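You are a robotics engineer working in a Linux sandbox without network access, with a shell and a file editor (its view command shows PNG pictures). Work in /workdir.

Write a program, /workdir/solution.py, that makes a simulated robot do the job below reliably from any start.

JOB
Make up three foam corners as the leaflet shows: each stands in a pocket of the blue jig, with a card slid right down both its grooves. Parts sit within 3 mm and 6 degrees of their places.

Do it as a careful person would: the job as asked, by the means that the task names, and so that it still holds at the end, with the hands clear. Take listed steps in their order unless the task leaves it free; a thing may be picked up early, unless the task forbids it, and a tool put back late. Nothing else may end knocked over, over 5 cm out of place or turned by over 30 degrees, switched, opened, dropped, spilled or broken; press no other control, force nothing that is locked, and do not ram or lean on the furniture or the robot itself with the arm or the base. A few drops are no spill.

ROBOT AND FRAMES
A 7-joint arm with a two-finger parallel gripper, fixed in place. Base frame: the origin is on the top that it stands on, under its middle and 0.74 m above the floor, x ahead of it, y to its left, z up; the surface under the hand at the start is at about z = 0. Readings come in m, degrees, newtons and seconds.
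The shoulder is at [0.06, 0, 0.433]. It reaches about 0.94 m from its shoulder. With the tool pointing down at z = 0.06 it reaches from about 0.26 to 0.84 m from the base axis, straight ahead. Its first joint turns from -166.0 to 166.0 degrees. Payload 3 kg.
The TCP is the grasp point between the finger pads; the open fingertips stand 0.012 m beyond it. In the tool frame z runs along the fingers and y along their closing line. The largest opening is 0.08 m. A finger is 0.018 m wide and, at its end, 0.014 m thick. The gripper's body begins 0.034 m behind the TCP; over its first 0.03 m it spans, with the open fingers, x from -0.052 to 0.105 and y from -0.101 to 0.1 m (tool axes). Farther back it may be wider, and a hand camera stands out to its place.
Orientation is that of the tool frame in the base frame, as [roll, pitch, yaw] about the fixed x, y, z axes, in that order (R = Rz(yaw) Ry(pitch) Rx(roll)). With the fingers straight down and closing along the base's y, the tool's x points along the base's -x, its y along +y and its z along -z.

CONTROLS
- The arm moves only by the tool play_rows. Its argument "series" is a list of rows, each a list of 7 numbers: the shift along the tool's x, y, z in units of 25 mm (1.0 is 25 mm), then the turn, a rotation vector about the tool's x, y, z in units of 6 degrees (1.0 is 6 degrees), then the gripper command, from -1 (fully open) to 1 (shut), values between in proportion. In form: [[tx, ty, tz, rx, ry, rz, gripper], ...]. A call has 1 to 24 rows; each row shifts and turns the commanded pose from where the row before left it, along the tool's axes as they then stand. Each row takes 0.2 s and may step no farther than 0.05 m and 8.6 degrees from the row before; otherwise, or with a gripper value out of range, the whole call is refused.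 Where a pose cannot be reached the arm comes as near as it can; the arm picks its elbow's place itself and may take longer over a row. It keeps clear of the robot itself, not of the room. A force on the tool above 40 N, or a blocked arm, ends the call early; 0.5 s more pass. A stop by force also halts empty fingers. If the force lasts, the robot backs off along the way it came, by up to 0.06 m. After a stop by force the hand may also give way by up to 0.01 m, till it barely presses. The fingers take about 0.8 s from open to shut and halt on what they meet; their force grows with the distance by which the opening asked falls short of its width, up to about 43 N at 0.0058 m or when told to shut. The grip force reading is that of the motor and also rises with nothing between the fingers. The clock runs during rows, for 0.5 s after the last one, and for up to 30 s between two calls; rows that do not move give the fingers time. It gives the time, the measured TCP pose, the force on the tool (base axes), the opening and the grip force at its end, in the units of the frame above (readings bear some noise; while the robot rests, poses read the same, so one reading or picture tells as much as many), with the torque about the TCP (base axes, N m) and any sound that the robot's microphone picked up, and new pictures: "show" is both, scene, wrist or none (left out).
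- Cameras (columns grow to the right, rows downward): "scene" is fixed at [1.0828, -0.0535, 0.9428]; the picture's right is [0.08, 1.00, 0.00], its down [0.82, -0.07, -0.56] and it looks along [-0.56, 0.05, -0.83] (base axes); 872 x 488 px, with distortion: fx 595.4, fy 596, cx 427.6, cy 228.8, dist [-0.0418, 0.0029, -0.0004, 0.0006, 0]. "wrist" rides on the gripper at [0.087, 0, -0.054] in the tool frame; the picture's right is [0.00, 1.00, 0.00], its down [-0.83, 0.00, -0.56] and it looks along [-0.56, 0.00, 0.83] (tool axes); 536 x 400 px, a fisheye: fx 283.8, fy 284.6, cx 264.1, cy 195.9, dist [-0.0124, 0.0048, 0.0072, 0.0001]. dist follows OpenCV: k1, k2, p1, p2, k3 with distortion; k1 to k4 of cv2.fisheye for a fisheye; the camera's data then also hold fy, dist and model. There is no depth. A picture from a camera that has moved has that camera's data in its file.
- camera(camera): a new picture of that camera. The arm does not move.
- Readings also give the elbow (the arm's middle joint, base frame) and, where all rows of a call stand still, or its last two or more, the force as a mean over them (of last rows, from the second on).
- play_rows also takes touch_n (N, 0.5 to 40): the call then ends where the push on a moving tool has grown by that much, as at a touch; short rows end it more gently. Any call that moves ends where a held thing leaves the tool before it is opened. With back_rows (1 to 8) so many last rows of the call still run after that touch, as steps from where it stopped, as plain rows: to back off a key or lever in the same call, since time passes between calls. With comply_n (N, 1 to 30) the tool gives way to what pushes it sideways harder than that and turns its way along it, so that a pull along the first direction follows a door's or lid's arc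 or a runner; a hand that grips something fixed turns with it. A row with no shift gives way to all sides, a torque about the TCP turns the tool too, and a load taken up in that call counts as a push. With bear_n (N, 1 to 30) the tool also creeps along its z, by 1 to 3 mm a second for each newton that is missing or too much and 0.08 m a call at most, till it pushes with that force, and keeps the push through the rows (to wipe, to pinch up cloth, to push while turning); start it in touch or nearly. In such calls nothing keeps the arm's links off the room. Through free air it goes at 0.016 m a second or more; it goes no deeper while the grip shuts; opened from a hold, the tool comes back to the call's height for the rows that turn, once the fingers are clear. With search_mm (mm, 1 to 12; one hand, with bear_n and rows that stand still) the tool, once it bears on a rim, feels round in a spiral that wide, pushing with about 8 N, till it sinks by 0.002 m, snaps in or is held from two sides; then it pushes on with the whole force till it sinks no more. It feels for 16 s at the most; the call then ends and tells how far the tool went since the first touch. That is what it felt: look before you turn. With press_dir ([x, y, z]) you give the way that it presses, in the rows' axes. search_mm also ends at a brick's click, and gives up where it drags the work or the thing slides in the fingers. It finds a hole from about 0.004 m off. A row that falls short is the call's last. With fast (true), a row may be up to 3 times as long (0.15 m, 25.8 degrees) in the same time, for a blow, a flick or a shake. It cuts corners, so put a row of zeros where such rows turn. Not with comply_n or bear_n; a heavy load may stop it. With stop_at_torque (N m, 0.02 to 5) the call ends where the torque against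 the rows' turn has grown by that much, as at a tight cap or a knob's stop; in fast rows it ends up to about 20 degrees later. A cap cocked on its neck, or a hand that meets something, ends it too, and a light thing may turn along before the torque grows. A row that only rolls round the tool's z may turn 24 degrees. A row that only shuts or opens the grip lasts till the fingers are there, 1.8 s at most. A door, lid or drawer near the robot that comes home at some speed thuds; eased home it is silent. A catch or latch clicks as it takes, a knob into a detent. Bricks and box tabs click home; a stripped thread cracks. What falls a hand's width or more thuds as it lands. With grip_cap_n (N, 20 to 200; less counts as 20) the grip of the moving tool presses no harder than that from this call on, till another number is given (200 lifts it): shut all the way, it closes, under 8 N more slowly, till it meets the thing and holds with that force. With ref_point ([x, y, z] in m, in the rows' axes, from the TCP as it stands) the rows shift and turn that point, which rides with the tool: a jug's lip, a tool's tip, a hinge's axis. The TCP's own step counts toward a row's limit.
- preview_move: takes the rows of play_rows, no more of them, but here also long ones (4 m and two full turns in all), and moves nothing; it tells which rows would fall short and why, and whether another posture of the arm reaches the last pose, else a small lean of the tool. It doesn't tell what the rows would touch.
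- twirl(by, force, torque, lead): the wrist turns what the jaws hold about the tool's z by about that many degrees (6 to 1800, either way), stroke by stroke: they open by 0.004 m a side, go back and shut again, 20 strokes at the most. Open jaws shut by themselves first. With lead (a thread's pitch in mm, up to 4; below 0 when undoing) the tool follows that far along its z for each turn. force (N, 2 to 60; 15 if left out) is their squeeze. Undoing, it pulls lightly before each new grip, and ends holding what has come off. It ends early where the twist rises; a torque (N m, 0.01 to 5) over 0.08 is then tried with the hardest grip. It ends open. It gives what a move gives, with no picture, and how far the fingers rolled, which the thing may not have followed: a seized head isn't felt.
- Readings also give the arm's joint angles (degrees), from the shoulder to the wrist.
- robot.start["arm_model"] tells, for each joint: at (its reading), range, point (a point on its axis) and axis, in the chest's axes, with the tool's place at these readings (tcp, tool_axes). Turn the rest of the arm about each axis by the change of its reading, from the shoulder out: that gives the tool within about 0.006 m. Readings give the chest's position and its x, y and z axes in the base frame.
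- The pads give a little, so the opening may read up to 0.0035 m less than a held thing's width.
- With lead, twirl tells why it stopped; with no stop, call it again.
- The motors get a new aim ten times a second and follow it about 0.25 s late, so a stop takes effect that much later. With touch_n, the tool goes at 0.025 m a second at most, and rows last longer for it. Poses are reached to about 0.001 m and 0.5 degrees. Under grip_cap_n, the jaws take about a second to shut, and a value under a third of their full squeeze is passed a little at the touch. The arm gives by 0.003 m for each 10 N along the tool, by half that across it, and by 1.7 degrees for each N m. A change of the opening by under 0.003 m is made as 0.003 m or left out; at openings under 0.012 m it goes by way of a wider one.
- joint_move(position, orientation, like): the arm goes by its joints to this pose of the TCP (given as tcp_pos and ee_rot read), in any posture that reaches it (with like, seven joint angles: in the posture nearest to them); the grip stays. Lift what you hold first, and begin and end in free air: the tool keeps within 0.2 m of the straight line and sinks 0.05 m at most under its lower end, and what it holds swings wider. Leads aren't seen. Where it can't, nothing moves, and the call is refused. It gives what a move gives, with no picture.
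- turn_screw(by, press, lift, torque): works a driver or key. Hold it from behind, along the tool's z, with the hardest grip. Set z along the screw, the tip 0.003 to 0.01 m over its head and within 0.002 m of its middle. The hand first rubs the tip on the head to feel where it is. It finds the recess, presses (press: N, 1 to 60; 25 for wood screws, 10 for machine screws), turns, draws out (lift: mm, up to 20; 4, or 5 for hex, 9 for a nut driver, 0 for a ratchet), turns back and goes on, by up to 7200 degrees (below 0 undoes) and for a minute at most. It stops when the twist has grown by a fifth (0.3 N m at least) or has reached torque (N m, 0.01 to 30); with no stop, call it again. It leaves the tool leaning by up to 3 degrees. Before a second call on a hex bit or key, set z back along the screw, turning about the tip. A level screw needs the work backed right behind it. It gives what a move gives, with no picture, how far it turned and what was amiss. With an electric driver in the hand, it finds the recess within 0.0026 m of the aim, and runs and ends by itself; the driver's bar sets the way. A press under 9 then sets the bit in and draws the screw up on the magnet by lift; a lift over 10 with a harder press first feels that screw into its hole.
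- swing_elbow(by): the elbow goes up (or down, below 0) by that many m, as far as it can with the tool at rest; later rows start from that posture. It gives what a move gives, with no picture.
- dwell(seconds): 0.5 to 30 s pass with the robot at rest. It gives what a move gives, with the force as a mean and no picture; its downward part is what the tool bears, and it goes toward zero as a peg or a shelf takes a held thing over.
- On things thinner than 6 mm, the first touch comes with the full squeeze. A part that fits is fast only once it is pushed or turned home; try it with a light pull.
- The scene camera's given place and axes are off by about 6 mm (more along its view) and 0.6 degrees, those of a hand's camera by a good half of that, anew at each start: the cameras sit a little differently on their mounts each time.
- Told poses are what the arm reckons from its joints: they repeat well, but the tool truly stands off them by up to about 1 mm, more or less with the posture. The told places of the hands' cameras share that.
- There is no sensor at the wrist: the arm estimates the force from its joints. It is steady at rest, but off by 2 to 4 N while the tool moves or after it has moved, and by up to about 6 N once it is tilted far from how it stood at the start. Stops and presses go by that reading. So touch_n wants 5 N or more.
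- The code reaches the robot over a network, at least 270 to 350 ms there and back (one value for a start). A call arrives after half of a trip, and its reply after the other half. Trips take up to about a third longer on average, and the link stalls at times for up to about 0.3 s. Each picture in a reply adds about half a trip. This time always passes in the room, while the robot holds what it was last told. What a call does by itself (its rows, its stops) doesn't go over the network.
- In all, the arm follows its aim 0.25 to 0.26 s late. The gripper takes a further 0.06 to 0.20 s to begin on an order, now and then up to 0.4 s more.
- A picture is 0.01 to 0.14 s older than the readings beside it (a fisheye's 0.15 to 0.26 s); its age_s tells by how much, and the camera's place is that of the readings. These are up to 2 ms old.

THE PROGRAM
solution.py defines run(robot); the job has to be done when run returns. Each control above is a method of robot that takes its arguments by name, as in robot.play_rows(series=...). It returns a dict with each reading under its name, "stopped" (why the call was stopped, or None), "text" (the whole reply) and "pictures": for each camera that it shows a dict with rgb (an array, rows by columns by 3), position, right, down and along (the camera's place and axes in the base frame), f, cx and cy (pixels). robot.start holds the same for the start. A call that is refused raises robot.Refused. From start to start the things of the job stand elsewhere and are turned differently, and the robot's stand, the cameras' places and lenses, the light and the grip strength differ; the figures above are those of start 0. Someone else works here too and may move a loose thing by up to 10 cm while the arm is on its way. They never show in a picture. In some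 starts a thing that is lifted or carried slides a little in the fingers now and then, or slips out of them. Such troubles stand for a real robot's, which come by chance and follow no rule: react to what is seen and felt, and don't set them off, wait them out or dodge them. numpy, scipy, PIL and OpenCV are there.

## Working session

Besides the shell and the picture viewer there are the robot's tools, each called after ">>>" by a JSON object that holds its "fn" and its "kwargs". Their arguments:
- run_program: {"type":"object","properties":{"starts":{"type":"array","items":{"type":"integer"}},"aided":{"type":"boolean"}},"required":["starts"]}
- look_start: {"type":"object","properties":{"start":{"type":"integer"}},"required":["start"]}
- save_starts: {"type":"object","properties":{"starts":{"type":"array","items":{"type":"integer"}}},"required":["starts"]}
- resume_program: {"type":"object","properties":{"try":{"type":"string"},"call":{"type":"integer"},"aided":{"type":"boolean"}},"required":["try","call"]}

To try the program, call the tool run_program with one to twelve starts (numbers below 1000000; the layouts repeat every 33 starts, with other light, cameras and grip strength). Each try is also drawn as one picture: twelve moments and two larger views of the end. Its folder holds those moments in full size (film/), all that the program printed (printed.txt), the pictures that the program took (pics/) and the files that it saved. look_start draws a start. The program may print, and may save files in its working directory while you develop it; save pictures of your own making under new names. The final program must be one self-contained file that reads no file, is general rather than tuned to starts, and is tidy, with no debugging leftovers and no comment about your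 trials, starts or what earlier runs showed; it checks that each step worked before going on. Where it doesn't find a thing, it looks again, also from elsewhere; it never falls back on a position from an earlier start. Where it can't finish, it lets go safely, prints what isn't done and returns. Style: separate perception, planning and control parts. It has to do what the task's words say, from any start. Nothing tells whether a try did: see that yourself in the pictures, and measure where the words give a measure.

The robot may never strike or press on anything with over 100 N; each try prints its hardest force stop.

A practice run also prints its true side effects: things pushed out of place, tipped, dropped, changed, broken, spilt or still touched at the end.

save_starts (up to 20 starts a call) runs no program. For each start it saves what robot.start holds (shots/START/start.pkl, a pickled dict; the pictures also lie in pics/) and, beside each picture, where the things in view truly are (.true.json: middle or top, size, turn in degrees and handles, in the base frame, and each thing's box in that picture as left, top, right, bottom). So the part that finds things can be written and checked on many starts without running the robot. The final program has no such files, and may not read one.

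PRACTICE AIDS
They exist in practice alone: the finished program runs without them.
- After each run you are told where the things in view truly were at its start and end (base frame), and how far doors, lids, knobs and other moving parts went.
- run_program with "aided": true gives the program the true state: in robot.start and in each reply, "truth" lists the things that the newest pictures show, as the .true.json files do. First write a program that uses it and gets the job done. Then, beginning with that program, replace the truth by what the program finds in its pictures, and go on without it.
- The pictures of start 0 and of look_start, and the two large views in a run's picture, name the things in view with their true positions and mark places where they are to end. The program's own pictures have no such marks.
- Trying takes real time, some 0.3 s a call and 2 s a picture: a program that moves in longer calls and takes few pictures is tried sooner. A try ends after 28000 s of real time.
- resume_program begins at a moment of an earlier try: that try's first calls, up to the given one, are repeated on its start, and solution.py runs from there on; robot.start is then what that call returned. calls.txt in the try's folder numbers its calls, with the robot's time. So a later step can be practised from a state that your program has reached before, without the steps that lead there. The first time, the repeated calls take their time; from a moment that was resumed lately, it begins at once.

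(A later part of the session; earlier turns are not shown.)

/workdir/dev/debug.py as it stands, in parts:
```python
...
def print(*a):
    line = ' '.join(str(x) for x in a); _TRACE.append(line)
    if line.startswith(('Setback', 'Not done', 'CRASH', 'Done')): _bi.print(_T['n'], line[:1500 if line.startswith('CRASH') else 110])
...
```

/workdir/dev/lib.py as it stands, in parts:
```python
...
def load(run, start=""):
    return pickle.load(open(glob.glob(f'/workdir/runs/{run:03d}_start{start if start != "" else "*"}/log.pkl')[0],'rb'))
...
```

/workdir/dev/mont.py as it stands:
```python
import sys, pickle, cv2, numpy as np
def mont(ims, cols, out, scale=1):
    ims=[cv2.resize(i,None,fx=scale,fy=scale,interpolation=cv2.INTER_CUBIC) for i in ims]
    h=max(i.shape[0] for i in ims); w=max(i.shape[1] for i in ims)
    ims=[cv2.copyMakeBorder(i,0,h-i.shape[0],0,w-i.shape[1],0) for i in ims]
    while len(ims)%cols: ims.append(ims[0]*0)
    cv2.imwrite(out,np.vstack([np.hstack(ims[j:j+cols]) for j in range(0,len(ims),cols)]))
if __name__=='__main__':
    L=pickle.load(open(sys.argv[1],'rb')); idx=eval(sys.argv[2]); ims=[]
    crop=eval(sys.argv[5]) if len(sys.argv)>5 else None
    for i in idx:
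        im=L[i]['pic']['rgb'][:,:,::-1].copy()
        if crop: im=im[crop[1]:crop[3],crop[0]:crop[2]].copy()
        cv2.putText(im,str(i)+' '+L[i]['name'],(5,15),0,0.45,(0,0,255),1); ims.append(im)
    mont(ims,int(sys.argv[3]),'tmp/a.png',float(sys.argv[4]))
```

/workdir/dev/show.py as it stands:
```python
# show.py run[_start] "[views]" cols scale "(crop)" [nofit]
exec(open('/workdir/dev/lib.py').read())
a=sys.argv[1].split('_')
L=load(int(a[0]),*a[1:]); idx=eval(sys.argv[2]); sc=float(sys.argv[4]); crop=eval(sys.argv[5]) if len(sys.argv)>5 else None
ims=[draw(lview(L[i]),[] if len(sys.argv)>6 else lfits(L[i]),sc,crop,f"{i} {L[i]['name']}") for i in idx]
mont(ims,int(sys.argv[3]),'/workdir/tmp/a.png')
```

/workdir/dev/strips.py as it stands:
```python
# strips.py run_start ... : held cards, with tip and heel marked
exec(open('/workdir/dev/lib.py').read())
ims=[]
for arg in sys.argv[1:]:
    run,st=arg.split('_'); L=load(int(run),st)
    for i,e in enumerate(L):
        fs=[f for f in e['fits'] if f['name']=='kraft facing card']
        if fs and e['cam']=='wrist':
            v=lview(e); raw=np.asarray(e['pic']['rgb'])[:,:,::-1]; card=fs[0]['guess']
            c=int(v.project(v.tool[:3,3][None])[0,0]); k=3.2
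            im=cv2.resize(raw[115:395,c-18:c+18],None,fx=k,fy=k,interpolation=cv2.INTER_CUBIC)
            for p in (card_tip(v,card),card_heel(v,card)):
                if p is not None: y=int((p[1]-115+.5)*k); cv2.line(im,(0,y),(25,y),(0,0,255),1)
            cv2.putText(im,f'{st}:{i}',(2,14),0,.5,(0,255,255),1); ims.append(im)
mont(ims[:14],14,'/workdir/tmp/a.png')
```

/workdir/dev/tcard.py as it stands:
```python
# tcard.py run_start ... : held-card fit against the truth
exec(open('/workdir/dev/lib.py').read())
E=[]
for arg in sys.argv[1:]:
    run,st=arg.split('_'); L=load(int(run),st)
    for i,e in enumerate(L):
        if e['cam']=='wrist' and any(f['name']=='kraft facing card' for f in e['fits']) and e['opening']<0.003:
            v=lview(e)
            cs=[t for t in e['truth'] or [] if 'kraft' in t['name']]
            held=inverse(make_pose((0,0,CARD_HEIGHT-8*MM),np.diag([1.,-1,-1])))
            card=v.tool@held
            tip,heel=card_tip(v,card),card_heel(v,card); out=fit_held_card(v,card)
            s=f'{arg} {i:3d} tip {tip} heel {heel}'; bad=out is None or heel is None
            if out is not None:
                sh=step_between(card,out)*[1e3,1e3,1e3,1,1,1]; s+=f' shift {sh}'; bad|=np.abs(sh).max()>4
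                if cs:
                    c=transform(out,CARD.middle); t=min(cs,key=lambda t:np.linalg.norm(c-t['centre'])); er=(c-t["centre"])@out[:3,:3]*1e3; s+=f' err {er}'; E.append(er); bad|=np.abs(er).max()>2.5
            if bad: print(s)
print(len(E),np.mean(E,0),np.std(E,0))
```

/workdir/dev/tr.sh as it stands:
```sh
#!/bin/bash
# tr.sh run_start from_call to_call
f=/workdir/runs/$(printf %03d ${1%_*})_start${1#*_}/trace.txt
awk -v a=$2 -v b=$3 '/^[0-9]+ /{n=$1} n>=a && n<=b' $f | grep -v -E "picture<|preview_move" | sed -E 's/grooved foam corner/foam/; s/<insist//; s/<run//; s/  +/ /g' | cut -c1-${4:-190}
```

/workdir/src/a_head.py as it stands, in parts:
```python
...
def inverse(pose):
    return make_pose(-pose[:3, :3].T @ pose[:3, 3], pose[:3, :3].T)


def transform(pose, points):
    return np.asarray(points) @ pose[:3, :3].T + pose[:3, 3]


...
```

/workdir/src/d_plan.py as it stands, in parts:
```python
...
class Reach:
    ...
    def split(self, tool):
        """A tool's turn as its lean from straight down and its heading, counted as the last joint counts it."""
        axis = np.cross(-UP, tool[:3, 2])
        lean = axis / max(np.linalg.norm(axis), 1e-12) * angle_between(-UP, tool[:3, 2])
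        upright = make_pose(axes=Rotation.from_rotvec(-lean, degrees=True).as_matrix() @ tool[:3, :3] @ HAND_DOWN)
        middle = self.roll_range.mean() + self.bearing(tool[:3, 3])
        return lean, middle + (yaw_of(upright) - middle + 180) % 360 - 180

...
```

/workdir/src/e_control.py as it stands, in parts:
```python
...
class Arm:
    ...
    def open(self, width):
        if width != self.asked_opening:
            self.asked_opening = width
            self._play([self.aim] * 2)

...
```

>>> {"fn": "run_program", "kwargs": {"starts": [13,4,0,12], "aided": true}}

```text
start 13: the program ran to its end; ended at 486 s after 260 calls; force stops 0; side effects: none; picture: runs/015_start13/film.png
truly, at the start (base frame, m): corner jig middle [0.461, -0.126, 0.015], turned 135.0 degrees; grooved foam corner middle [0.695, -0.447, 0.056], turned 139.0 degrees; kraft facing card middle [0.326, 0.09, 0.047], turned 135.0 degrees; kraft facing card middle [0.285, 0.049, 0.047], turned 135.0 degrees; grooved foam corner middle [0.607, -0.357, 0.056], turned -133.0 degrees; kraft facing card middle [0.248, 0.012, 0.047], turned 135.0 degrees; kraft facing card middle [0.264, 0.147, 0.047], turned 135.0 degrees; grooved foam corner middle [0.808, -0.245, 0.052], turned 92.0 degrees; kraft facing card middle [0.225, 0.108, 0.047], turned 135.0 degrees; kraft facing card middle [0.186, 0.069, 0.047], turned 135.0 degrees; card stand middle [0.256, 0.079, 0.012], turned 135.0 degrees
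truly, at the end (base frame, m): corner jig middle [0.461, -0.126, 0.015], turned 135.0 degrees; grooved foam corner middle [0.461, -0.122, 0.064], turned 135.0 degrees; kraft facing card middle [0.429, 0.194, 0.047], turned 135.0 degrees; kraft facing card middle [0.41, 0.027, 0.015], turned -30.0 degrees; grooved foam corner middle [0.54, -0.2, 0.064], turned 135.0 degrees; kraft facing card middle [0.564, -0.209, 0.073], turned 45.0 degrees; kraft facing card middle [0.366, 0.25, 0.047], turned 137.0 degrees; grooved foam corner middle [0.808, -0.245, 0.052], turned 92.0 degrees; kraft facing card middle [0.437, -0.131, 0.073], turned -45.0 degrees; kraft facing card middle [0.516, -0.21, 0.073], turned -44.0 degrees; card stand middle [0.36, 0.183, 0.012], turned 137.0 degrees; corner leaflet middle [0.254, -0.377, 0.133], turned 147.0 degrees
174 Setback: the card doesn't go into its groove.
188 Setback: the card doesn't go into its groove.
202 Setback: the card doesn't go into its groove.
216 Setback: the card doesn't go into its groove.
230 Setback: the card doesn't go into its groove.
245 Setback: the corner doesn't show in its pocket.
248 Setback: the corner doesn't show in its pocket.
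251 Setback: the corner doesn't show in its pocket.
254 Setback: the corner doesn't show in its pocket.
259 Setback: the corner doesn't show in its pocket.

start 4: the program ran to its end; ended at 482 s after 236 calls; force stops 0; side effects: none; picture: runs/015_start4/film.png
truly, at the start (base frame, m): corner jig middle [0.402, 0.306, 0.015], turned -105.0 degrees; grooved foam corner middle [0.858, 0.231, 0.055], turned 144.0 degrees; kraft facing card middle [0.117, 0.344, 0.047], turned 180.0 degrees; kraft facing card middle [0.117, 0.285, 0.047], turned 180.0 degrees; grooved foam corner middle [0.631, 0.231, 0.056], turned -82.0 degrees; kraft facing card middle [0.117, 0.234, 0.047], turned 180.0 degrees; kraft facing card middle [0.033, 0.34, 0.047], turned 180.0 degrees; grooved foam corner middle [0.681, 0.361, 0.056], turned 99.0 degrees; kraft facing card middle [0.033, 0.285, 0.047], turned 180.0 degrees; kraft facing card middle [0.033, 0.23, 0.047], turned 180.0 degrees; corner leaflet middle [0.399, 0.006, 0.133], turned -180.0 degrees; corner board middle [0.688, 0.297, 0.003], turned -174.0 degrees
truly, at the end (base frame, m): corner jig middle [0.402, 0.306, 0.015], turned -105.0 degrees; grooved foam corner middle [0.37, 0.194, 0.064], turned -105.0 degrees; kraft facing card middle [0.39, 0.178, 0.073], turned 75.0 degrees; kraft facing card middle [0.417, 0.288, 0.073], turned 75.0 degrees; grooved foam corner middle [0.426, 0.414, 0.064], turned -105.0 degrees; kraft facing card middle [0.422, 0.44, 0.073], turned 165.0 degrees; kraft facing card middle [0.393, 0.33, 0.073], turned 165.0 degrees; grooved foam corner middle [0.397, 0.304, 0.064], turned -105.0 degrees; kraft facing card middle [0.033, 0.279, 0.024],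 turned 179.0 degrees; kraft facing card middle [0.446, 0.398, 0.073], turned 75.0 degrees; corner leaflet middle [0.399, 0.006, 0.133], turned -180.0 degrees; card stand middle [0.076, 0.288, 0.012], turned 179.0 degrees; corner board middle [0.688, 0.297, 0.003], turned -174.0 degrees
129 Setback: stopped in row 4: the held thing left the tool; the commanded pose is now the measured one.
137 Setback: the slot holds no card.
229 Setback: no card is left in the stand.
230 Setback: no card is left in the stand.
232 Setback: no card is left in the stand.
234 Setback: no card is left in the stand.
236 Setback: no card is left in the stand.

start 0: the program ran to its end; ended at 492 s after 247 calls; force stops 0; side effects: none; picture: runs/015_start0/film.png
truly, at the start (base frame, m): corner jig middle [0.474, -0.057, 0.015], turned 8.0 degrees; grooved foam corner middle [0.734, -0.375, 0.056], turned 153.0 degrees; kraft facing card middle [0.361, 0.125, 0.047], turned 135.0 degrees; kraft facing card middle [0.32, 0.084, 0.047], turned 135.0 degrees; grooved foam corner middle [0.627, -0.308, 0.056], turned -119.0 degrees; kraft facing card middle [0.283, 0.047, 0.047], turned 135.0 degrees; kraft facing card middle [0.299, 0.182, 0.047], turned 135.0 degrees; grooved foam corner middle [0.741, -0.196, 0.056], turned -64.0 degrees; kraft facing card middle [0.261, 0.143, 0.047], turned 135.0 degrees; kraft facing card middle [0.222, 0.104, 0.047], turned 135.0 degrees; corner leaflet middle [0.289, -0.316, 0.133], turned 141.0 degrees; corner board middle [0.712, -0.289, 0.003], turned 149.0 degrees; card stand middle [0.291, 0.115, 0.012], turned 135.0 degrees
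truly, at the end (base frame, m): corner jig middle [0.474, -0.057, 0.015], turned 8.0 degrees; grooved foam corner middle [0.589, -0.043, 0.064], turned 8.0 degrees; kraft facing card middle [0.567, -0.057, 0.073], turned 98.0 degrees; kraft facing card middle [0.455, -0.074, 0.073], turned 98.0 degrees; grooved foam corner middle [0.365, -0.077, 0.064], turned 8.0 degrees; kraft facing card middle [0.343, -0.091, 0.073], turned 98.0 degrees; kraft facing card middle [0.597, -0.018, 0.073], turned 8.0 degrees; grooved foam corner middle [0.477, -0.06, 0.064], turned 8.0 degrees; kraft facing card middle [0.484, -0.035, 0.073], turned 8.0 degrees; kraft facing card middle [0.373, -0.052, 0.073], turned 7.0 degrees; corner board middle [0.712, -0.289, 0.003], turned 149.0 degrees; corner leaflet middle [0.289, -0.316, 0.133], turned 141.0 degrees; card stand middle [0.291, 0.115, 0.012], turned 133.0 degrees

start 12: the program ran to its end; ended at 594 s after 290 calls; force stops 0; side effects: none; picture: runs/015_start12/film.png
truly, at the start (base frame, m): corner jig middle [0.427, 0.342, 0.015], turned 104.0 degrees; grooved foam corner middle [0.893, 0.227, 0.056], turned -156.0 degrees; kraft facing card middle [0.217, 0.394, 0.047], turned 180.0 degrees; kraft facing card middle [0.217, 0.335, 0.047], turned 180.0 degrees; grooved foam corner middle [0.726, 0.312, 0.056], turned 69.0 degrees; kraft facing card middle [0.217, 0.284, 0.047], turned 180.0 degrees; kraft facing card middle [0.133, 0.39, 0.047], turned 180.0 degrees; grooved foam corner middle [0.816, 0.487, 0.053], turned 99.0 degrees; kraft facing card middle [0.133, 0.335, 0.047], turned 180.0 degrees; kraft facing card middle [0.133, 0.28, 0.047], turned 180.0 degrees; corner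 leaflet middle [0.457, 0.009, 0.133], turned -175.0 degrees
truly, at the end (base frame, m): corner jig middle [0.427, 0.342, 0.015], turned 104.0 degrees; grooved foam corner middle [0.43, 0.346, 0.064], turned 104.0 degrees; kraft facing card middle [0.42, 0.435, 0.073], turned 14.0 degrees; kraft facing card middle [0.446, 0.326, 0.073], turned 14.0 degrees; grooved foam corner middle [0.458, 0.236, 0.064], turned 104.0 degrees; kraft facing card middle [0.475, 0.215, 0.073], turned 14.0 degrees; kraft facing card middle [0.379, 0.459, 0.073], turned 104.0 degrees; grooved foam corner middle [0.404, 0.455, 0.064], turned 104.0 degrees; kraft facing card middle [0.404, 0.35, 0.073], turned 103.0 degrees; kraft facing card middle [0.433, 0.24, 0.073], turned 104.0 degrees; card stand middle [0.174, 0.341, 0.012], turned 179.0 degrees
```

```bash
cd /workdir && dev/tr.sh 15_4 122 137 260; echo; dev/tr.sh 15_13 156 190 200; python3 dev/tcard.py 15_4 15_13 15_0 15_12
```

```text
122 262s open<grip_card<pick_card n2 p[353.6 277.6 190.1] r[-180.0, 6.1, -149.8] w21.7 F[2.5, 0.6, -1.4] q[ 43 7 0 159 -8 9 20] 
123 268s move<travel<grip_card n21 p[ 33.6 386.2 190.1] r[179.8, 0.0, 1.0] w21.7 F[2.0, -0.9, -0.6] q[ 62 6 29 158 -9 17 -80] 
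 VIEW 31 wrist
 locate card stand (76.4 386.7 -0.5 y1.0 t0.0) merit 0.69 moved [ 0.3 -0.1 0. ] [-0. -0. 0.] err [-0.6 0.7 -0.5] 0.0
125 270s move<grip_card<pick_card n2 p[ 35. 386.8 114.9] r[179.9, 0.1, 0.8] w21.7 F[2.0, -1.4, 0.5] q[ 75 22 10 153 -35 7 -61] 
126 273s feel<grip_card<pick_card n9 p[ 34.6 385.9 79.5] r[179.9, 0.1, 1.4] w21.7 F[2.1, -2.1, -0.8] q[ 83 29 2 150 -40 2 -57] 
127 275s pinch<take<grip_card n2 p[ 34.7 385.7 79.6] r[179.9, 0.1, 1.3] w1.5 F[2.1, -2.2, -0.5] q[ 83 29 2 150 -40 2 -57] 
128 276s move<pick_card<face_wall n3 p[ 34.7 386.4 103.9] r[179.9, 0.0, 1.3] w1.5 F[0.8, -1.3, -2.4] q[ 78 24 8 152 -37 5 -59] 
129 278s move<pick_card<face_wall n4 p[ 33. 405.7 178.2] r[179.8, 0.1, 1.3] w0.0 F[0.9, -0.6, -1.9] q[ 60 11 30 154 -19 17 -74] STOP stopped in row 4: the held thing left the tool; the commanded pose is now the measured one 
Setback: stopped in row 4: the held thing left the tool; the commanded pose is now the measured one.
130 280s move<withdraw n5 p[ 32.8 405.9 217.9] r[179.9, 0.1, 1.4] w0.0 F[1.4, -0.8, -2.4] q[ 56 2 37 155 -3 23 -85] 
131 281s move<travel<withdraw n1 p[ 32.7 405.6 224.8] r[179.9, 0.1, 1.3] w0.0 F[0.6, -1.9, -2.1] q[ 56 1 38 155 -1 24 -87] 
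132 282s open<grip_card<pick_card n2 p[ 32.6 405.7 224.9] r[179.9, 0.1, 1.3] w22.0 F[0.6, -1.9, -2.0] q[ 56 1 38 155 -1 24 -87] 
133 284s move<travel<grip_card n2 p[ 34.8 385.5 189.6] r[179.9, 0.0, 1.3] w22.0 F[0.6, 0.2, -1.1] q[ 56 6 35 158 -12 17 -79] 
 VIEW 32 wrist
 locate card stand (76.1 387.0 -0.5 y1.0 t0.0) merit 0.68 moved [-0.2 0.4 -0. ] [ 0. -0. -0.] err [-0.9 0. -0.5] 0.0
135 286s move<grip_card<pick_card n2 p[ 34.7 386.4 115.7] r[179.8, 0.0, 0.8] w22.0 F[1.4, -1.9, 0.0] q[ 72 22 13 152 -40 8 -57] 
136 289s feel<grip_card<pick_card n9 p[ 34.5 386.4 79.4] r[179.8, 0.1, 0.8] w22.0 F[1.7, -0.6, 0.6] q[ 80 29 4 149 -46 3 -51] 
137 291s pinch<take<grip_card n2 p[ 34.3 386.3 79.5] r[-179.7, -0.2, 0.8] w0.0 F[0.8, -1.6, -0.6] q[ 82 29 2 149 -47 2 -50] 
Setback: the slot holds no card.

156 333s move<travel<grip_card n8 p[390.7 154.9 189.9] r[-179.8, -0.1, -42.8] w22.5 F[-2.6, -1.7, -2.5] q[ -24 4 47 162 -10 15 -105] 
 VIEW 36 wrist
 locate card stand (359.8 184.0 -1.0 y137.1 t0.0) merit 0.71 moved [ 0.4 0.2 -0.2] [-0. 0. 0.1] err [-1.2 1. -1. ] 0.1
158 336s move<grip_card<pick_card n2 p[390.2 155.2 115.1] r[-179.8, -0.1, -43.0] w22.5 F[-0.3, -1.3, -0.2] q[ 1 22 13 155 -50 6 -74] 
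159 338s feel<grip_card<pick_card n10 p[390.5 155.2 79.1] r[-179.8, -0.1, -43.0] w22.5 F[-2.5, -1.5, -0.2] q[ 12 29 1 150 -59 1 -65] 
160 340s pinch<take<grip_card n2 p[390.4 155.4 78.9] r[-180.0, 0.2, -43.0] w1.5 F[-2.1, -0.6, -0.7] q[ 11 29 2 150 -59 1 -66] 
161 341s move<pick_card<face_wall n3 p[390. 154.7 104.3] r[-180.0, 0.2, -43.0] w1.5 F[-0.8, 0.7, -4.2] q[ 3 24 10 154 -53 5 -72] 
162 343s move<pick_card<face_wall n4 p[408.5 163.5 178.7] r[179.9, 0.2, -43.0] w1.5 F[-1.7, -0.2, -3.1] q[-20 10 40 158 -23 16 -96] 
163 347s move<travel<insert_card n18 p[ 484.6 -126.9 214.1] r[179.9, -0.1, -134.3] w1.5 F[-0.1, -0.3, -0.7] q[-46 8 28 148 -9 25 -56] 
164 349s move<insert_card<face_wall n1 p[ 485. -127.7 213.6] r[179.9, -0.1, -134.3] w1.5 F[-1.2, 1.0, -0.3] q[-46 8 28 148 -9 25 -56] 
 VIEW 37 wrist
 held card moved [ -5.2 -0. -11.1] [0. 0. 0.] err [ 4.6 4.2 -12.6] -0.3
 locate foam (461.1 -120.9 13.4 y135.3 t0.2) merit 0.93 moved [ 0.3 -0.6 -0.1] [ 0.3 0.2 -0.2] err [ 0.1 0.3 -0.6] 0.3
166 351s move<insert_card<face_wall n1 p[ 480.2 -129. 205.5] r[179.9, -0.1, -134.8] w1.5 F[-0.2, -1.4, -1.0] q[-50 10 30 149 -12 24 -53] 
 VIEW 38 wrist
 held card moved [-0.2 0. 0.2] [0. 0. 0.] err [ 4.2 3.8 -11.5] 0.2
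 locate foam (461.2 -121.1 13.5 y135.4 t0.2) merit 0.92 moved [-0.2 0.1 0. ] [-0.1 0.1 0.1] err [ 0.1 0.1 -0.5] 0.4
168 354s move<insert_card<face_wall n1 p[ 480.4 -130.1 202.8] r[-179.5, 0.0, -134.8] w1.5 F[0.4, -0.2, -1.0] q[-49 10 30 149 -14 22 -52] 
169 355s feel<insert_card<face_wall n5 p[ 480.5 -130.8 193.3] r[-179.6, 0.0, -134.8] w1.5 F[-0.6, 1.1, -0.5] q[-48 12 28 148 -16 21 -51] 
170 356s move<insert_card<face_wall n1 p[ 481.5 -131.7 193.5] r[-179.6, 0.0, -134.8] w1.5 F[-1.1, -0.3, -1.4] q[-48 12 28 148 -16 22 -51] 
171 359s feel<insert_card<face_wall n9 p[ 481.6 -131.8 182.2] r[-179.7, 0.0, -134.4] w1.5 F[-1.4, -0.9, -0.5] q[-47 14 26 148 -19 20 -49] 
172 361s feel<insert_card<face_wall n11 p[ 482.4 -131.9 177.5] r[-179.6, 0.0, -134.4] w1.5 F[-0.7, 0.1, -1.9] q[-46 15 26 148 -20 20 -48] STOP stopped in row 3: the force on the tool changed by as muc
173 362s feel<insert_card<face_wall n1 p[ 481.8 -131.9 180. ] r[-179.7, 0.0, -134.4] w1.5 F[-2.1, 0.6, -3.4] q[-47 14 26 148 -19 20 -49] 
174 363s feel<insert_card<face_wall n11 p[ 482.7 -132. 176.8] r[-179.6, 0.0, -134.4] w1.5 F[-1.7, 1.5, 0.1] q[-46 15 25 147 -20 20 -48] STOP stopped in row 3: the force on the tool changed by as much 
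Setback: the card doesn't go into its groove.
175 365s move<withdraw n5 p[ 481.6 -132. 215.6] r[-179.7, 0.0, -134.4] w1.5 F[-0.5, 0.8, -2.9] q[-50 8 31 149 -10 25 -56] 
176 366s move<travel<withdraw n1 p[ 481.4 -131.8 224.5] r[-179.7, 0.0, -134.4] w1.5 F[-2.8, -1.1, -3.2] q[-50 6 32 149 -8 26 -57] 
177 368s move<travel<insert_card n5 p[ 480.4 -130.9 224.3] r[-179.9, -0.3, -134.8] w1.5 F[-0.5, -1.4, -3.9] q[-50 6 32 149 -8 26 -57] 
178 369s move<insert_card<face_wall n1 p[ 480.4 -130.9 224.3] r[-179.9, -0.3, -134.8] w1.5 F[-0.6, -1.4, -4.0] q[-50 6 32 149 -8 26 -57] 
 VIEW 39 wrist
 held card moved [-0.5 -0.1 -0.5] [0. 0. 0.] err [ 4.5 4.2 -12.2] 0.2
 locate foam (460.4 -121.5 13.5 y135.0 t0.4) merit 0.96 moved [0.3 0.8 0. ] [ 0.1 0.1 -0.4] err [ 0.3 0.8 -0.5] 0.0
180 371s move<insert_card<face_wall n1 p[ 478.5 -130.2 205.6] r[-179.9, -0.3, -134.7] w1.5 F[-0.3, -0.2, 1.4] q[-49 9 30 149 -12 24 -54] 
 VIEW 40 wrist
 held card moved [-0.1 0.1 0.2] [0. 0. 0.] err [ 4.9 4.7 -12.2] 0.2
 locate foam (460.5 -121.4 13.3 y134.9 t0.3) merit 0.96 moved [-0. -0.1 -0.2] [ 0. -0.1 -0.2] err [ 0.5 0.9 -0.7] -0.1
182 374s move<insert_card<face_wall n1 p[ 479.9 -131.3 203. ] r[-179.9, -0.3, -135.3] w1.5 F[-1.7, -0.3, -0.9] q[-49 10 29 149 -13 23 -52] 
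183 376s feel<insert_card<face_wall n5 p[ 479.6 -131. 193.8] r[-179.9, -0.3, -135.3] w1.5 F[-0.4, 1.0, -1.6] q[-48 12 28 148 -16 22 -51] 
184 377s move<insert_card<face_wall n1 p[ 481. -133.3 193.6] r[-179.9, -0.3, -135.3] w1.5 F[-1.3, 2.1, -2.1] q[-48 12 28 148 -16 22 -51] 
185 379s feel<insert_card<face_wall n8 p[ 480.9 -132.9 181.3] r[-179.6, 0.1, -135.2] w1.5 F[-2.7, 0.9, 1.6] q[-47 14 26 148 -18 20 -49] 
186 381s feel<insert_card<face_wall n11 p[ 482. -132.8 177.4] r[-179.5, 0.1, -135.2] w1.5 F[-1.1, 0.3, -0.1] q[-46 15 25 148 -20 19 -48] STOP stopped in row 3: the force on the tool changed by as much
187 382s feel<insert_card<face_wall n1 p[ 480. -133.1 179.7] r[-179.6, 0.1, -135.2] w1.5 F[-1.6, -0.6, -2.1] q[-46 14 25 148 -19 20 -49] 
188 383s feel<insert_card<face_wall n11 p[ 480.2 -133.1 179.2] r[-179.6, 0.1, -135.2] w1.5 F[-1.9, 0.8, -2.2] q[-46 14 25 148 -19 20 -49] STOP stopped in row 2: the force on the tool changed by as muc
Setback: the card doesn't go into its groove.
189 384s move<withdraw n4 p[ 480.5 -132.2 218.7] r[-179.6, 0.1, -135.2] w1.5 F[-0.7, 0.4, -2.7] q[-50 7 31 149 -9 25 -56] 
190 386s move<travel<withdraw n1 p[ 480.5 -132.9 225.2] r[-179.6, 0.1, -135.2] w1.5 F[-0.2, -0.7, -3.8] q[-50 6 31 149 -7 26 -57] 
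15_4  50 tip [261.76 149.54] heel [261.69 346.74] shift [-3.18 -0.08 -7.05  0.    0.    0.  ] err [-3.7   0.33 -6.85]
15_13  37 tip [265.07 152.84] heel [265.27 333.5 ] shift [ -5.23  -0.02 -11.14   0.     0.     0.  ] err [ -6.21   0.37 -12.64]
15_13  38 tip [264.98 153.2 ] heel [265.11 345.53] shift [-1.81  0.07 -3.36  0.    0.    0.  ] err [-2.03  0.36 -3.96]
15_13  39 tip [265.11 153.61] heel [265.26 334.29] shift [ -5.58  -0.04 -10.9    0.     0.     0.  ] err [ -5.82   0.21 -11.6 ]
15_13  40 tip [264.89 153.94] heel [264.84 346.5 ] shift [-2.06  0.12 -3.    0.    0.    0.  ] err [-2.85  0.25 -3.89]
15_13  41 tip [264.91 153.57] heel [264.68 346.33] shift [-1.85  0.11 -2.99  0.    0.    0.  ] err [-2.29  0.57 -4.08]
15_12  18 tip [264.92 159.67] heel [264.78 350.3 ] shift [-2.61 -0.55 -2.59  0.    0.    0.  ] err [-2.05 -0.1  -2.79]
53 [-1.27 -0.21 -1.71] [1.26 0.6  2.42]
```

```bash
cd /workdir && sed -i 's/for i,e in enumerate(L):/for i,e in enumerate(L):\n        if len(arg.split("_"))>2 and str(i) not in arg.split("_")[2:]: continue/; s/run,st=arg.split(._.);/run,st=arg.split("_")[:2];/' dev/strips.py && python3 dev/strips.py 15_13_37_38_39_40_41_42_43_44 15_4_49_50_51 15_12_18_19 && cp tmp/a.png tmp/b.png && python3 dev/show.py 15_4 "[31,32,33]" 3 1 None nofit; dev/tr.sh 15_13 226 246 220
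```

```text
226 434s move<insert_card<face_wall n1 p[ 482.5 -133.2 195.3] r[-179.6, -0.3, -134.9] w1.5 F[-1.8, -0.2, -2.2] q[-46 12 26 148 -15 22 -52] 
227 436s feel<insert_card<face_wall n9 p[ 482.6 -132.8 183.1] r[-179.6, -0.3, -134.8] w1.5 F[-0.3, -0.2, 0.9] q[-45 14 24 148 -18 20 -50] 
228 438s feel<insert_card<face_wall n11 p[ 482.9 -132.9 178.5] r[-179.6, -0.3, -134.9] w1.5 F[0.2, 0.9, 0.8] q[-44 15 24 147 -19 20 -49] STOP stopped in row 3: the force on the tool changed by as much as was asked; the c
229 439s feel<insert_card<face_wall n1 p[ 482.8 -133.1 181.8] r[-179.6, -0.3, -134.8] w1.5 F[-1.8, 0.7, -1.9] q[-44 14 24 148 -18 20 -50] 
230 440s feel<insert_card<face_wall n11 p[ 483.1 -133.1 178.5] r[-179.6, -0.3, -134.9] w1.5 F[-0.9, 0.9, 0.2] q[-44 15 23 147 -19 20 -49] STOP stopped in row 3: the force on the tool changed by as much as was asked; the 
Setback: the card doesn't go into its groove.
231 442s move<withdraw n5 p[ 482.1 -132.9 218. ] r[-179.7, 0.2, -134.9] w1.5 F[-1.7, -1.0, -4.0] q[-48 7 29 149 -8 25 -57] 
232 443s move<travel<withdraw n1 p[ 482. -133. 224.8] r[-179.7, 0.1, -134.9] w1.5 F[-2.5, 0.6, -3.1] q[-48 6 29 149 -7 26 -58] 
233 448s move<travel<seat_corner n18 p[377.4 -38.8 211.9] r[179.9, 0.2, 135.4] w1.5 F[-1.2, -0.2, -1.4] q[-34 -10 32 170 17 19 26] 
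234 448s move<lower_corner<seat_corner n1 p[377.6 -38.9 212. ] r[-180.0, 0.1, 135.4] w1.5 F[-1.3, -0.3, -1.4] q[-35 -10 33 170 17 19 26] 
 VIEW 47 wrist
 held card moved [-0.6 -0.1 0.8] [0. 0. 0.] err [ 4.8 -3.8 -11.9] 0.5
 locate corner jig (461.8 -125.7 -0.4 y135.2 t0.1) merit 0.93 moved [-0.2 -0.9 0.3] [-0. -0. 0.] err [ 0.8 0.3 -0.4] 0.2
236 452s move<lower_corner<seat_corner n3 p[377.5 -37.5 122.7] r[179.9, -0.2, 134.9] w1.5 F[-0.1, 0.9, -1.8] q[-21 16 2 163 -46 1 72] 
 VIEW 48 wrist
 held card moved [ 0. -0. -0.] [0. 0. 0.] err [ 4.7 -4. -12.3] -0.0
 locate corner jig (462.1 -126.0 -0.5 y135.2 t0.0) merit 0.97 moved [-0.5 -0. -0. ] [-0. 0. -0.] err [ 1.1 -0. -0.5] 0.2
238 454s move<lower_corner<seat_corner n1 p[377.5 -38.1 121.7] r[179.8, -0.2, 135.0] w1.5 F[-1.3, 0.3, -1.5] q[-20 17 2 163 -46 0 72] 
239 456s feel<lower_corner<seat_corner n6 p[377.8 -37.8 98.4] r[-179.9, 0.1, 135.0] w1.5 F[-1.0, 1.6, 0.5] q[ -7 23 -10 161 -49 -5 77] 
 VIEW 49 wrist
 held card moved [-0.7 0. 1. ] [0. 0. 0.] err [ 4.3 -4.1 -11.3] -0.0
241 459s open<release<lower_corner n2 p[377.8 -37.6 98.5] r[-179.8, 0.1, 135.0] w10.5 F[-1.0, 1.8, 0.5] q[ -7 23 -10 161 -49 -5 77] 
242 460s move<release<lower_corner n3 p[378. -37.4 144.1] r[-179.9, 0.1, 135.0] w10.5 F[-1.3, 0.3, -3.7] q[-33 11 16 166 -40 5 67] 
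243 461s move<travel<look_at n2 p[417.8 -42.5 190.7] r[180.0, 0.0, 135.1] w10.5 F[-1.5, 0.0, -3.4] q[-50 2 41 163 -6 15 42] 
244 464s move<travel<look_at n7 p[419.9 9.4 189.7] r[-179.7, 6.0, 90.1] w10.5 F[-0.9, -1.2, -2.9] q[-38 3 36 162 -26 18 114] 
 VIEW 50 wrist
 locate corner jig (461.5 -126.7 -1.0 y135.2 t0.1) merit 0.82 moved [-0.1 0.9 -0.5] [ 0. 0.1 -0. ] err [ 0.5 -0.7 -1. ] 0.2
 locate foam (382.7 -43.5 13.7 y137.1 t0.3) merit 0.00 moved [-1.1 0.7 -0. ] [ 0.2 -0. 2.1] err [-78.2 78.8 -0.3] 2.1
Setback: the corner doesn't show in its pocket.
246 467s move<withdraw n5 p[420.3 9.3 230.5] r[-179.7, 5.9, 90.3] w10.5 F[-0.8, -0.8, -3.3] q[-32 -8 37 163 -2 24 96] 
```

View /workdir/tmp/b.png

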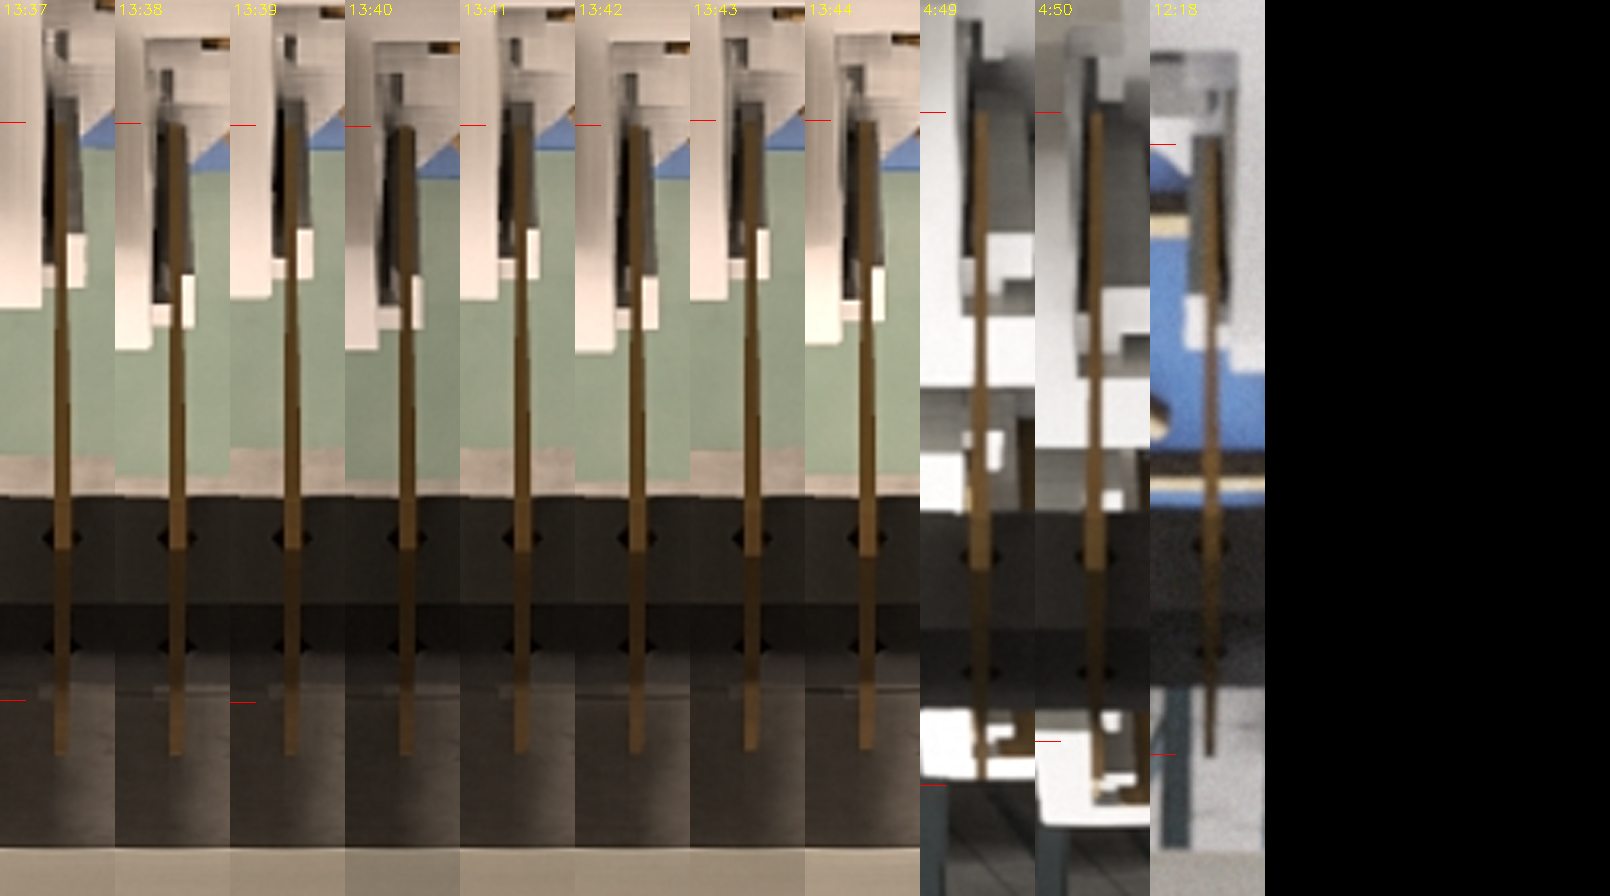

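View /workdir/tmp/a.png

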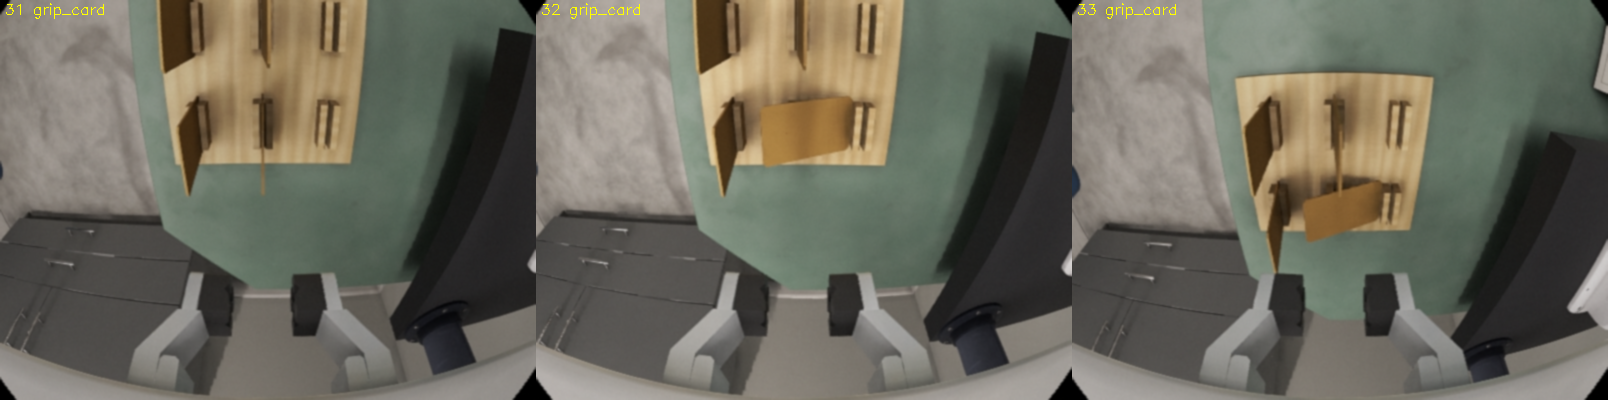

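```bash
cd /workdir && cat > dev/slides.py <<'EOF'
# in-hand poses (truth and estimate) of held things
exec(open('/workdir/dev/lib.py').read())
for arg in sys.argv[1:]:
    run,st=arg.split('_'); L=load(int(run),st); line=''; prev=None
    for i,e in enumerate(L):
        if e['cam']!='wrist': continue
        foam=0.015<e['opening']<0.021 and e['name'] in('look_with_load','see_held_corner'); card=0.0004<e['opening']<0.003
        if not(foam or card): prev=None; continue
        ts=[t for t in e['truth'] if ('foam' if foam else 'kraft') in t['name']]
        if not ts: continue
        tool=e['tool']; t=min(ts,key=lambda t:np.linalg.norm(tool[:3,3]+.04*tool[:3,2]-t['centre']))
        c=transform(inverse(tool),t['centre'])*1e3; s='%s%d(%.0f %.0f %.0f)'%('F' if foam else 'C',i,*c)
        if foam and e['fits']:
            h=inverse(tool)@e['fits'][0]['pose']; s+='r%.0f'%np.degrees(np.arctan2(h[0,2],-h[2,2]))
        if prev is not None and np.abs(c-prev).max()>2.2 or (card and prev is None and np.abs(c-[0,0,33]).max()>3.5): s+='**'
        line+=(' | ' if prev is None else ' ')+s; prev=c
    print(arg,line)
EOF
python3 dev/slides.py 13_4 15_4 15_0 15_12 14_26; grep -l "left the tool" runs/*/printed.txt; grep -B6 -m1 "left the tool" runs/00[5-8]_start0/printed.txt | cut -c1-200
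```

```text
13_4  | F10(-10 -35 38)r-0 F11(-11 -35 39)r-1 F12(-11 -34 38)r-1 | F16(-11 -35 45)r-2 F17(-11 -35 45)r-1 | C20(0 -0 30) C21(1 -0 30) C22(1 -0 30) C23(1 0 30) C24(1 0 30) | F43(10 34 40)r-0 F44(11 35 39)r-1 F45(11 35 39)r-0
15_4  | F11(-10 35 39)r0 F12(-11 35 38)r-0 F13(-11 35 39)r-0 F14(-11 35 38)r-0 | C17(0 0 32) C18(-0 -0 33) | C21(0 0 32) C22(0 1 33) | F26(11 35 39)r-1 F27(11 35 39)r-0 F28(11 35 39)r-0 F29(11 36 39)r1 | C34(0 0 32) C35(0 0 32) | C38(-0 -0 32) C39(1 0 33) | F43(3 34 64)r-18 F44(3 34 64)r-20 F45(4 34 64)r-20 F46(4 35 63)r-20 | C49(-0 -0 33) C50(1 0 33)
15_0  | F11(12 -34 40)r-0 F12(12 -34 39)r-0 F13(12 -34 39)r-1 F14(12 -35 39)r-1 | C17(-1 -0 36) C18(0 0 36) | C21(0 -0 33) C22(0 0 32) | F26(-10 -35 39)r-1 F27(-11 -35 39)r-2 F28(-10 -35 40)r-2 F29(-11 -35 40)r-2 | C32(-1 -0 33) C33(-0 0 33) | C36(1 -0 33) C37(0 -0 33) | F41(-10 35 39)r-1 F42(-11 34 40)r-1 F43(-11 35 39)r-1 F44(-10 35 40)r-1 | C47(1 0 33) C48(0 0 34) | C51(1 0 32) C52(0 0 32)
15_12  | F11(11 -34 39)r-0 F12(11 -34 39)r-0 F13(11 -34 39)r-0 F14(11 -34 38)r0 | C17(0 1 33) C18(-1 0 33) | C21(1 -0 34) C22(1 0 33) | F26(1 35 42)r-26 F27(1 36 42)r-26 | F30(11 35 38)r-1 F31(11 35 38)r-1 F32(12 35 38)r-1 F33(12 35 38)r0 | C36(-1 1 34) C37(-0 1 33) | C40(-0 -0 32) C41(1 -0 33) | F45(17 -34 43)r-20 F46(17 -35 44)r-20 | F49(11 -35 39)r-0 F50(12 -34 39)r-0 F51(12 -34 38)r-0 F52(12 -35 38)r2 | C55(1 1 32) C56(0 0 33) | C59(0 -0 33) C60(-0 -0 33)
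14_26  | F12(12 35 38)r-1 F13(12 34 38)r-1 F14(12 34 39)r-1 F15(12 34 39)r0 | C18(-1 -0 32) C19(-2 0 32) | C22(-1 -0 32) C23(0 -1 32) | F27(13 36 40)r-7 F28(14 34 41)r-7 F29(13 34 40)r-7 F30(14 34 41)r-7 | C33(-1 -0 33) C34(-2 0 33) | C37(-0 -1 32) C38(0 -0 32) | F42(12 37 45)r0 F43(11 35 45)r-0 F44(12 35 45)r-0 F45(12 35 46)r1 | C48(1 -0 32) C49(1 -0 33) | C52(0 -1 33) C53(-0 -1 32)
runs/008_start0/printed.txt
runs/013_start4/printed.txt
runs/015_start4/printed.txt
runs/008_start0/printed.txt-21 54s pinch<pick_corner<seat_corner n2 p[ 634.6 -272.3   95.5] r[179.8, -0.2, 150.4] w19.5 F[-0.6, 2.5, 3.0] q[-13  47 -12 103  17  32  -7]  
runs/008_start0/printed.txt-22 55s move<pick_corner<seat_corner n2 p[ 635.2 -271.5  115.2] r[179.8, -0.2, 150.5] w19.5 F[-0.4, 3.5, 2.1] q[-13  44 -13 104  17  33  -7]  
runs/008_start0/printed.txt-23 57s move<pick_corner<seat_corner n5 p[ 635.4 -271.8  224.9] r[179.8, -0.3, 150.5] w19.5 F[-1.6, 1.3, 3.6] q[-10  32 -16 107  13  43  -4]  
runs/008_start0/printed.txt-24 58s picture<wrist<new n1 p[ 635.5 -272.   224.8] r[179.8, -0.2, 150.5] w19.5 F[-1.5, 1.4, 3.8] q[-10  32 -16 107  13  43  -4]  
runs/008_start0/printed.txt-   VIEW 8 wrist
runs/008_start0/printed.txt-   locate grooved foam corner (627.6 -306.7 134.5 y-119.6 t1.2) merit 0.78 moved [-0.6 -0.4 -1.1] [-0.9 -0.  -0.1]  err [ 1.4 -0.3 -1.5] 0.4
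runs/008_start0/printed.txt:25 63s move<travel<seat_corner n22 p[ 380.4 -118.6  234.8] r[179.8, 0.5, -102.4] w2.7 F[0.0, 1.5, 3.2] q[-13 -11  -8 167  -3  24 -96] STOP stopped in row 18: the held thing
```

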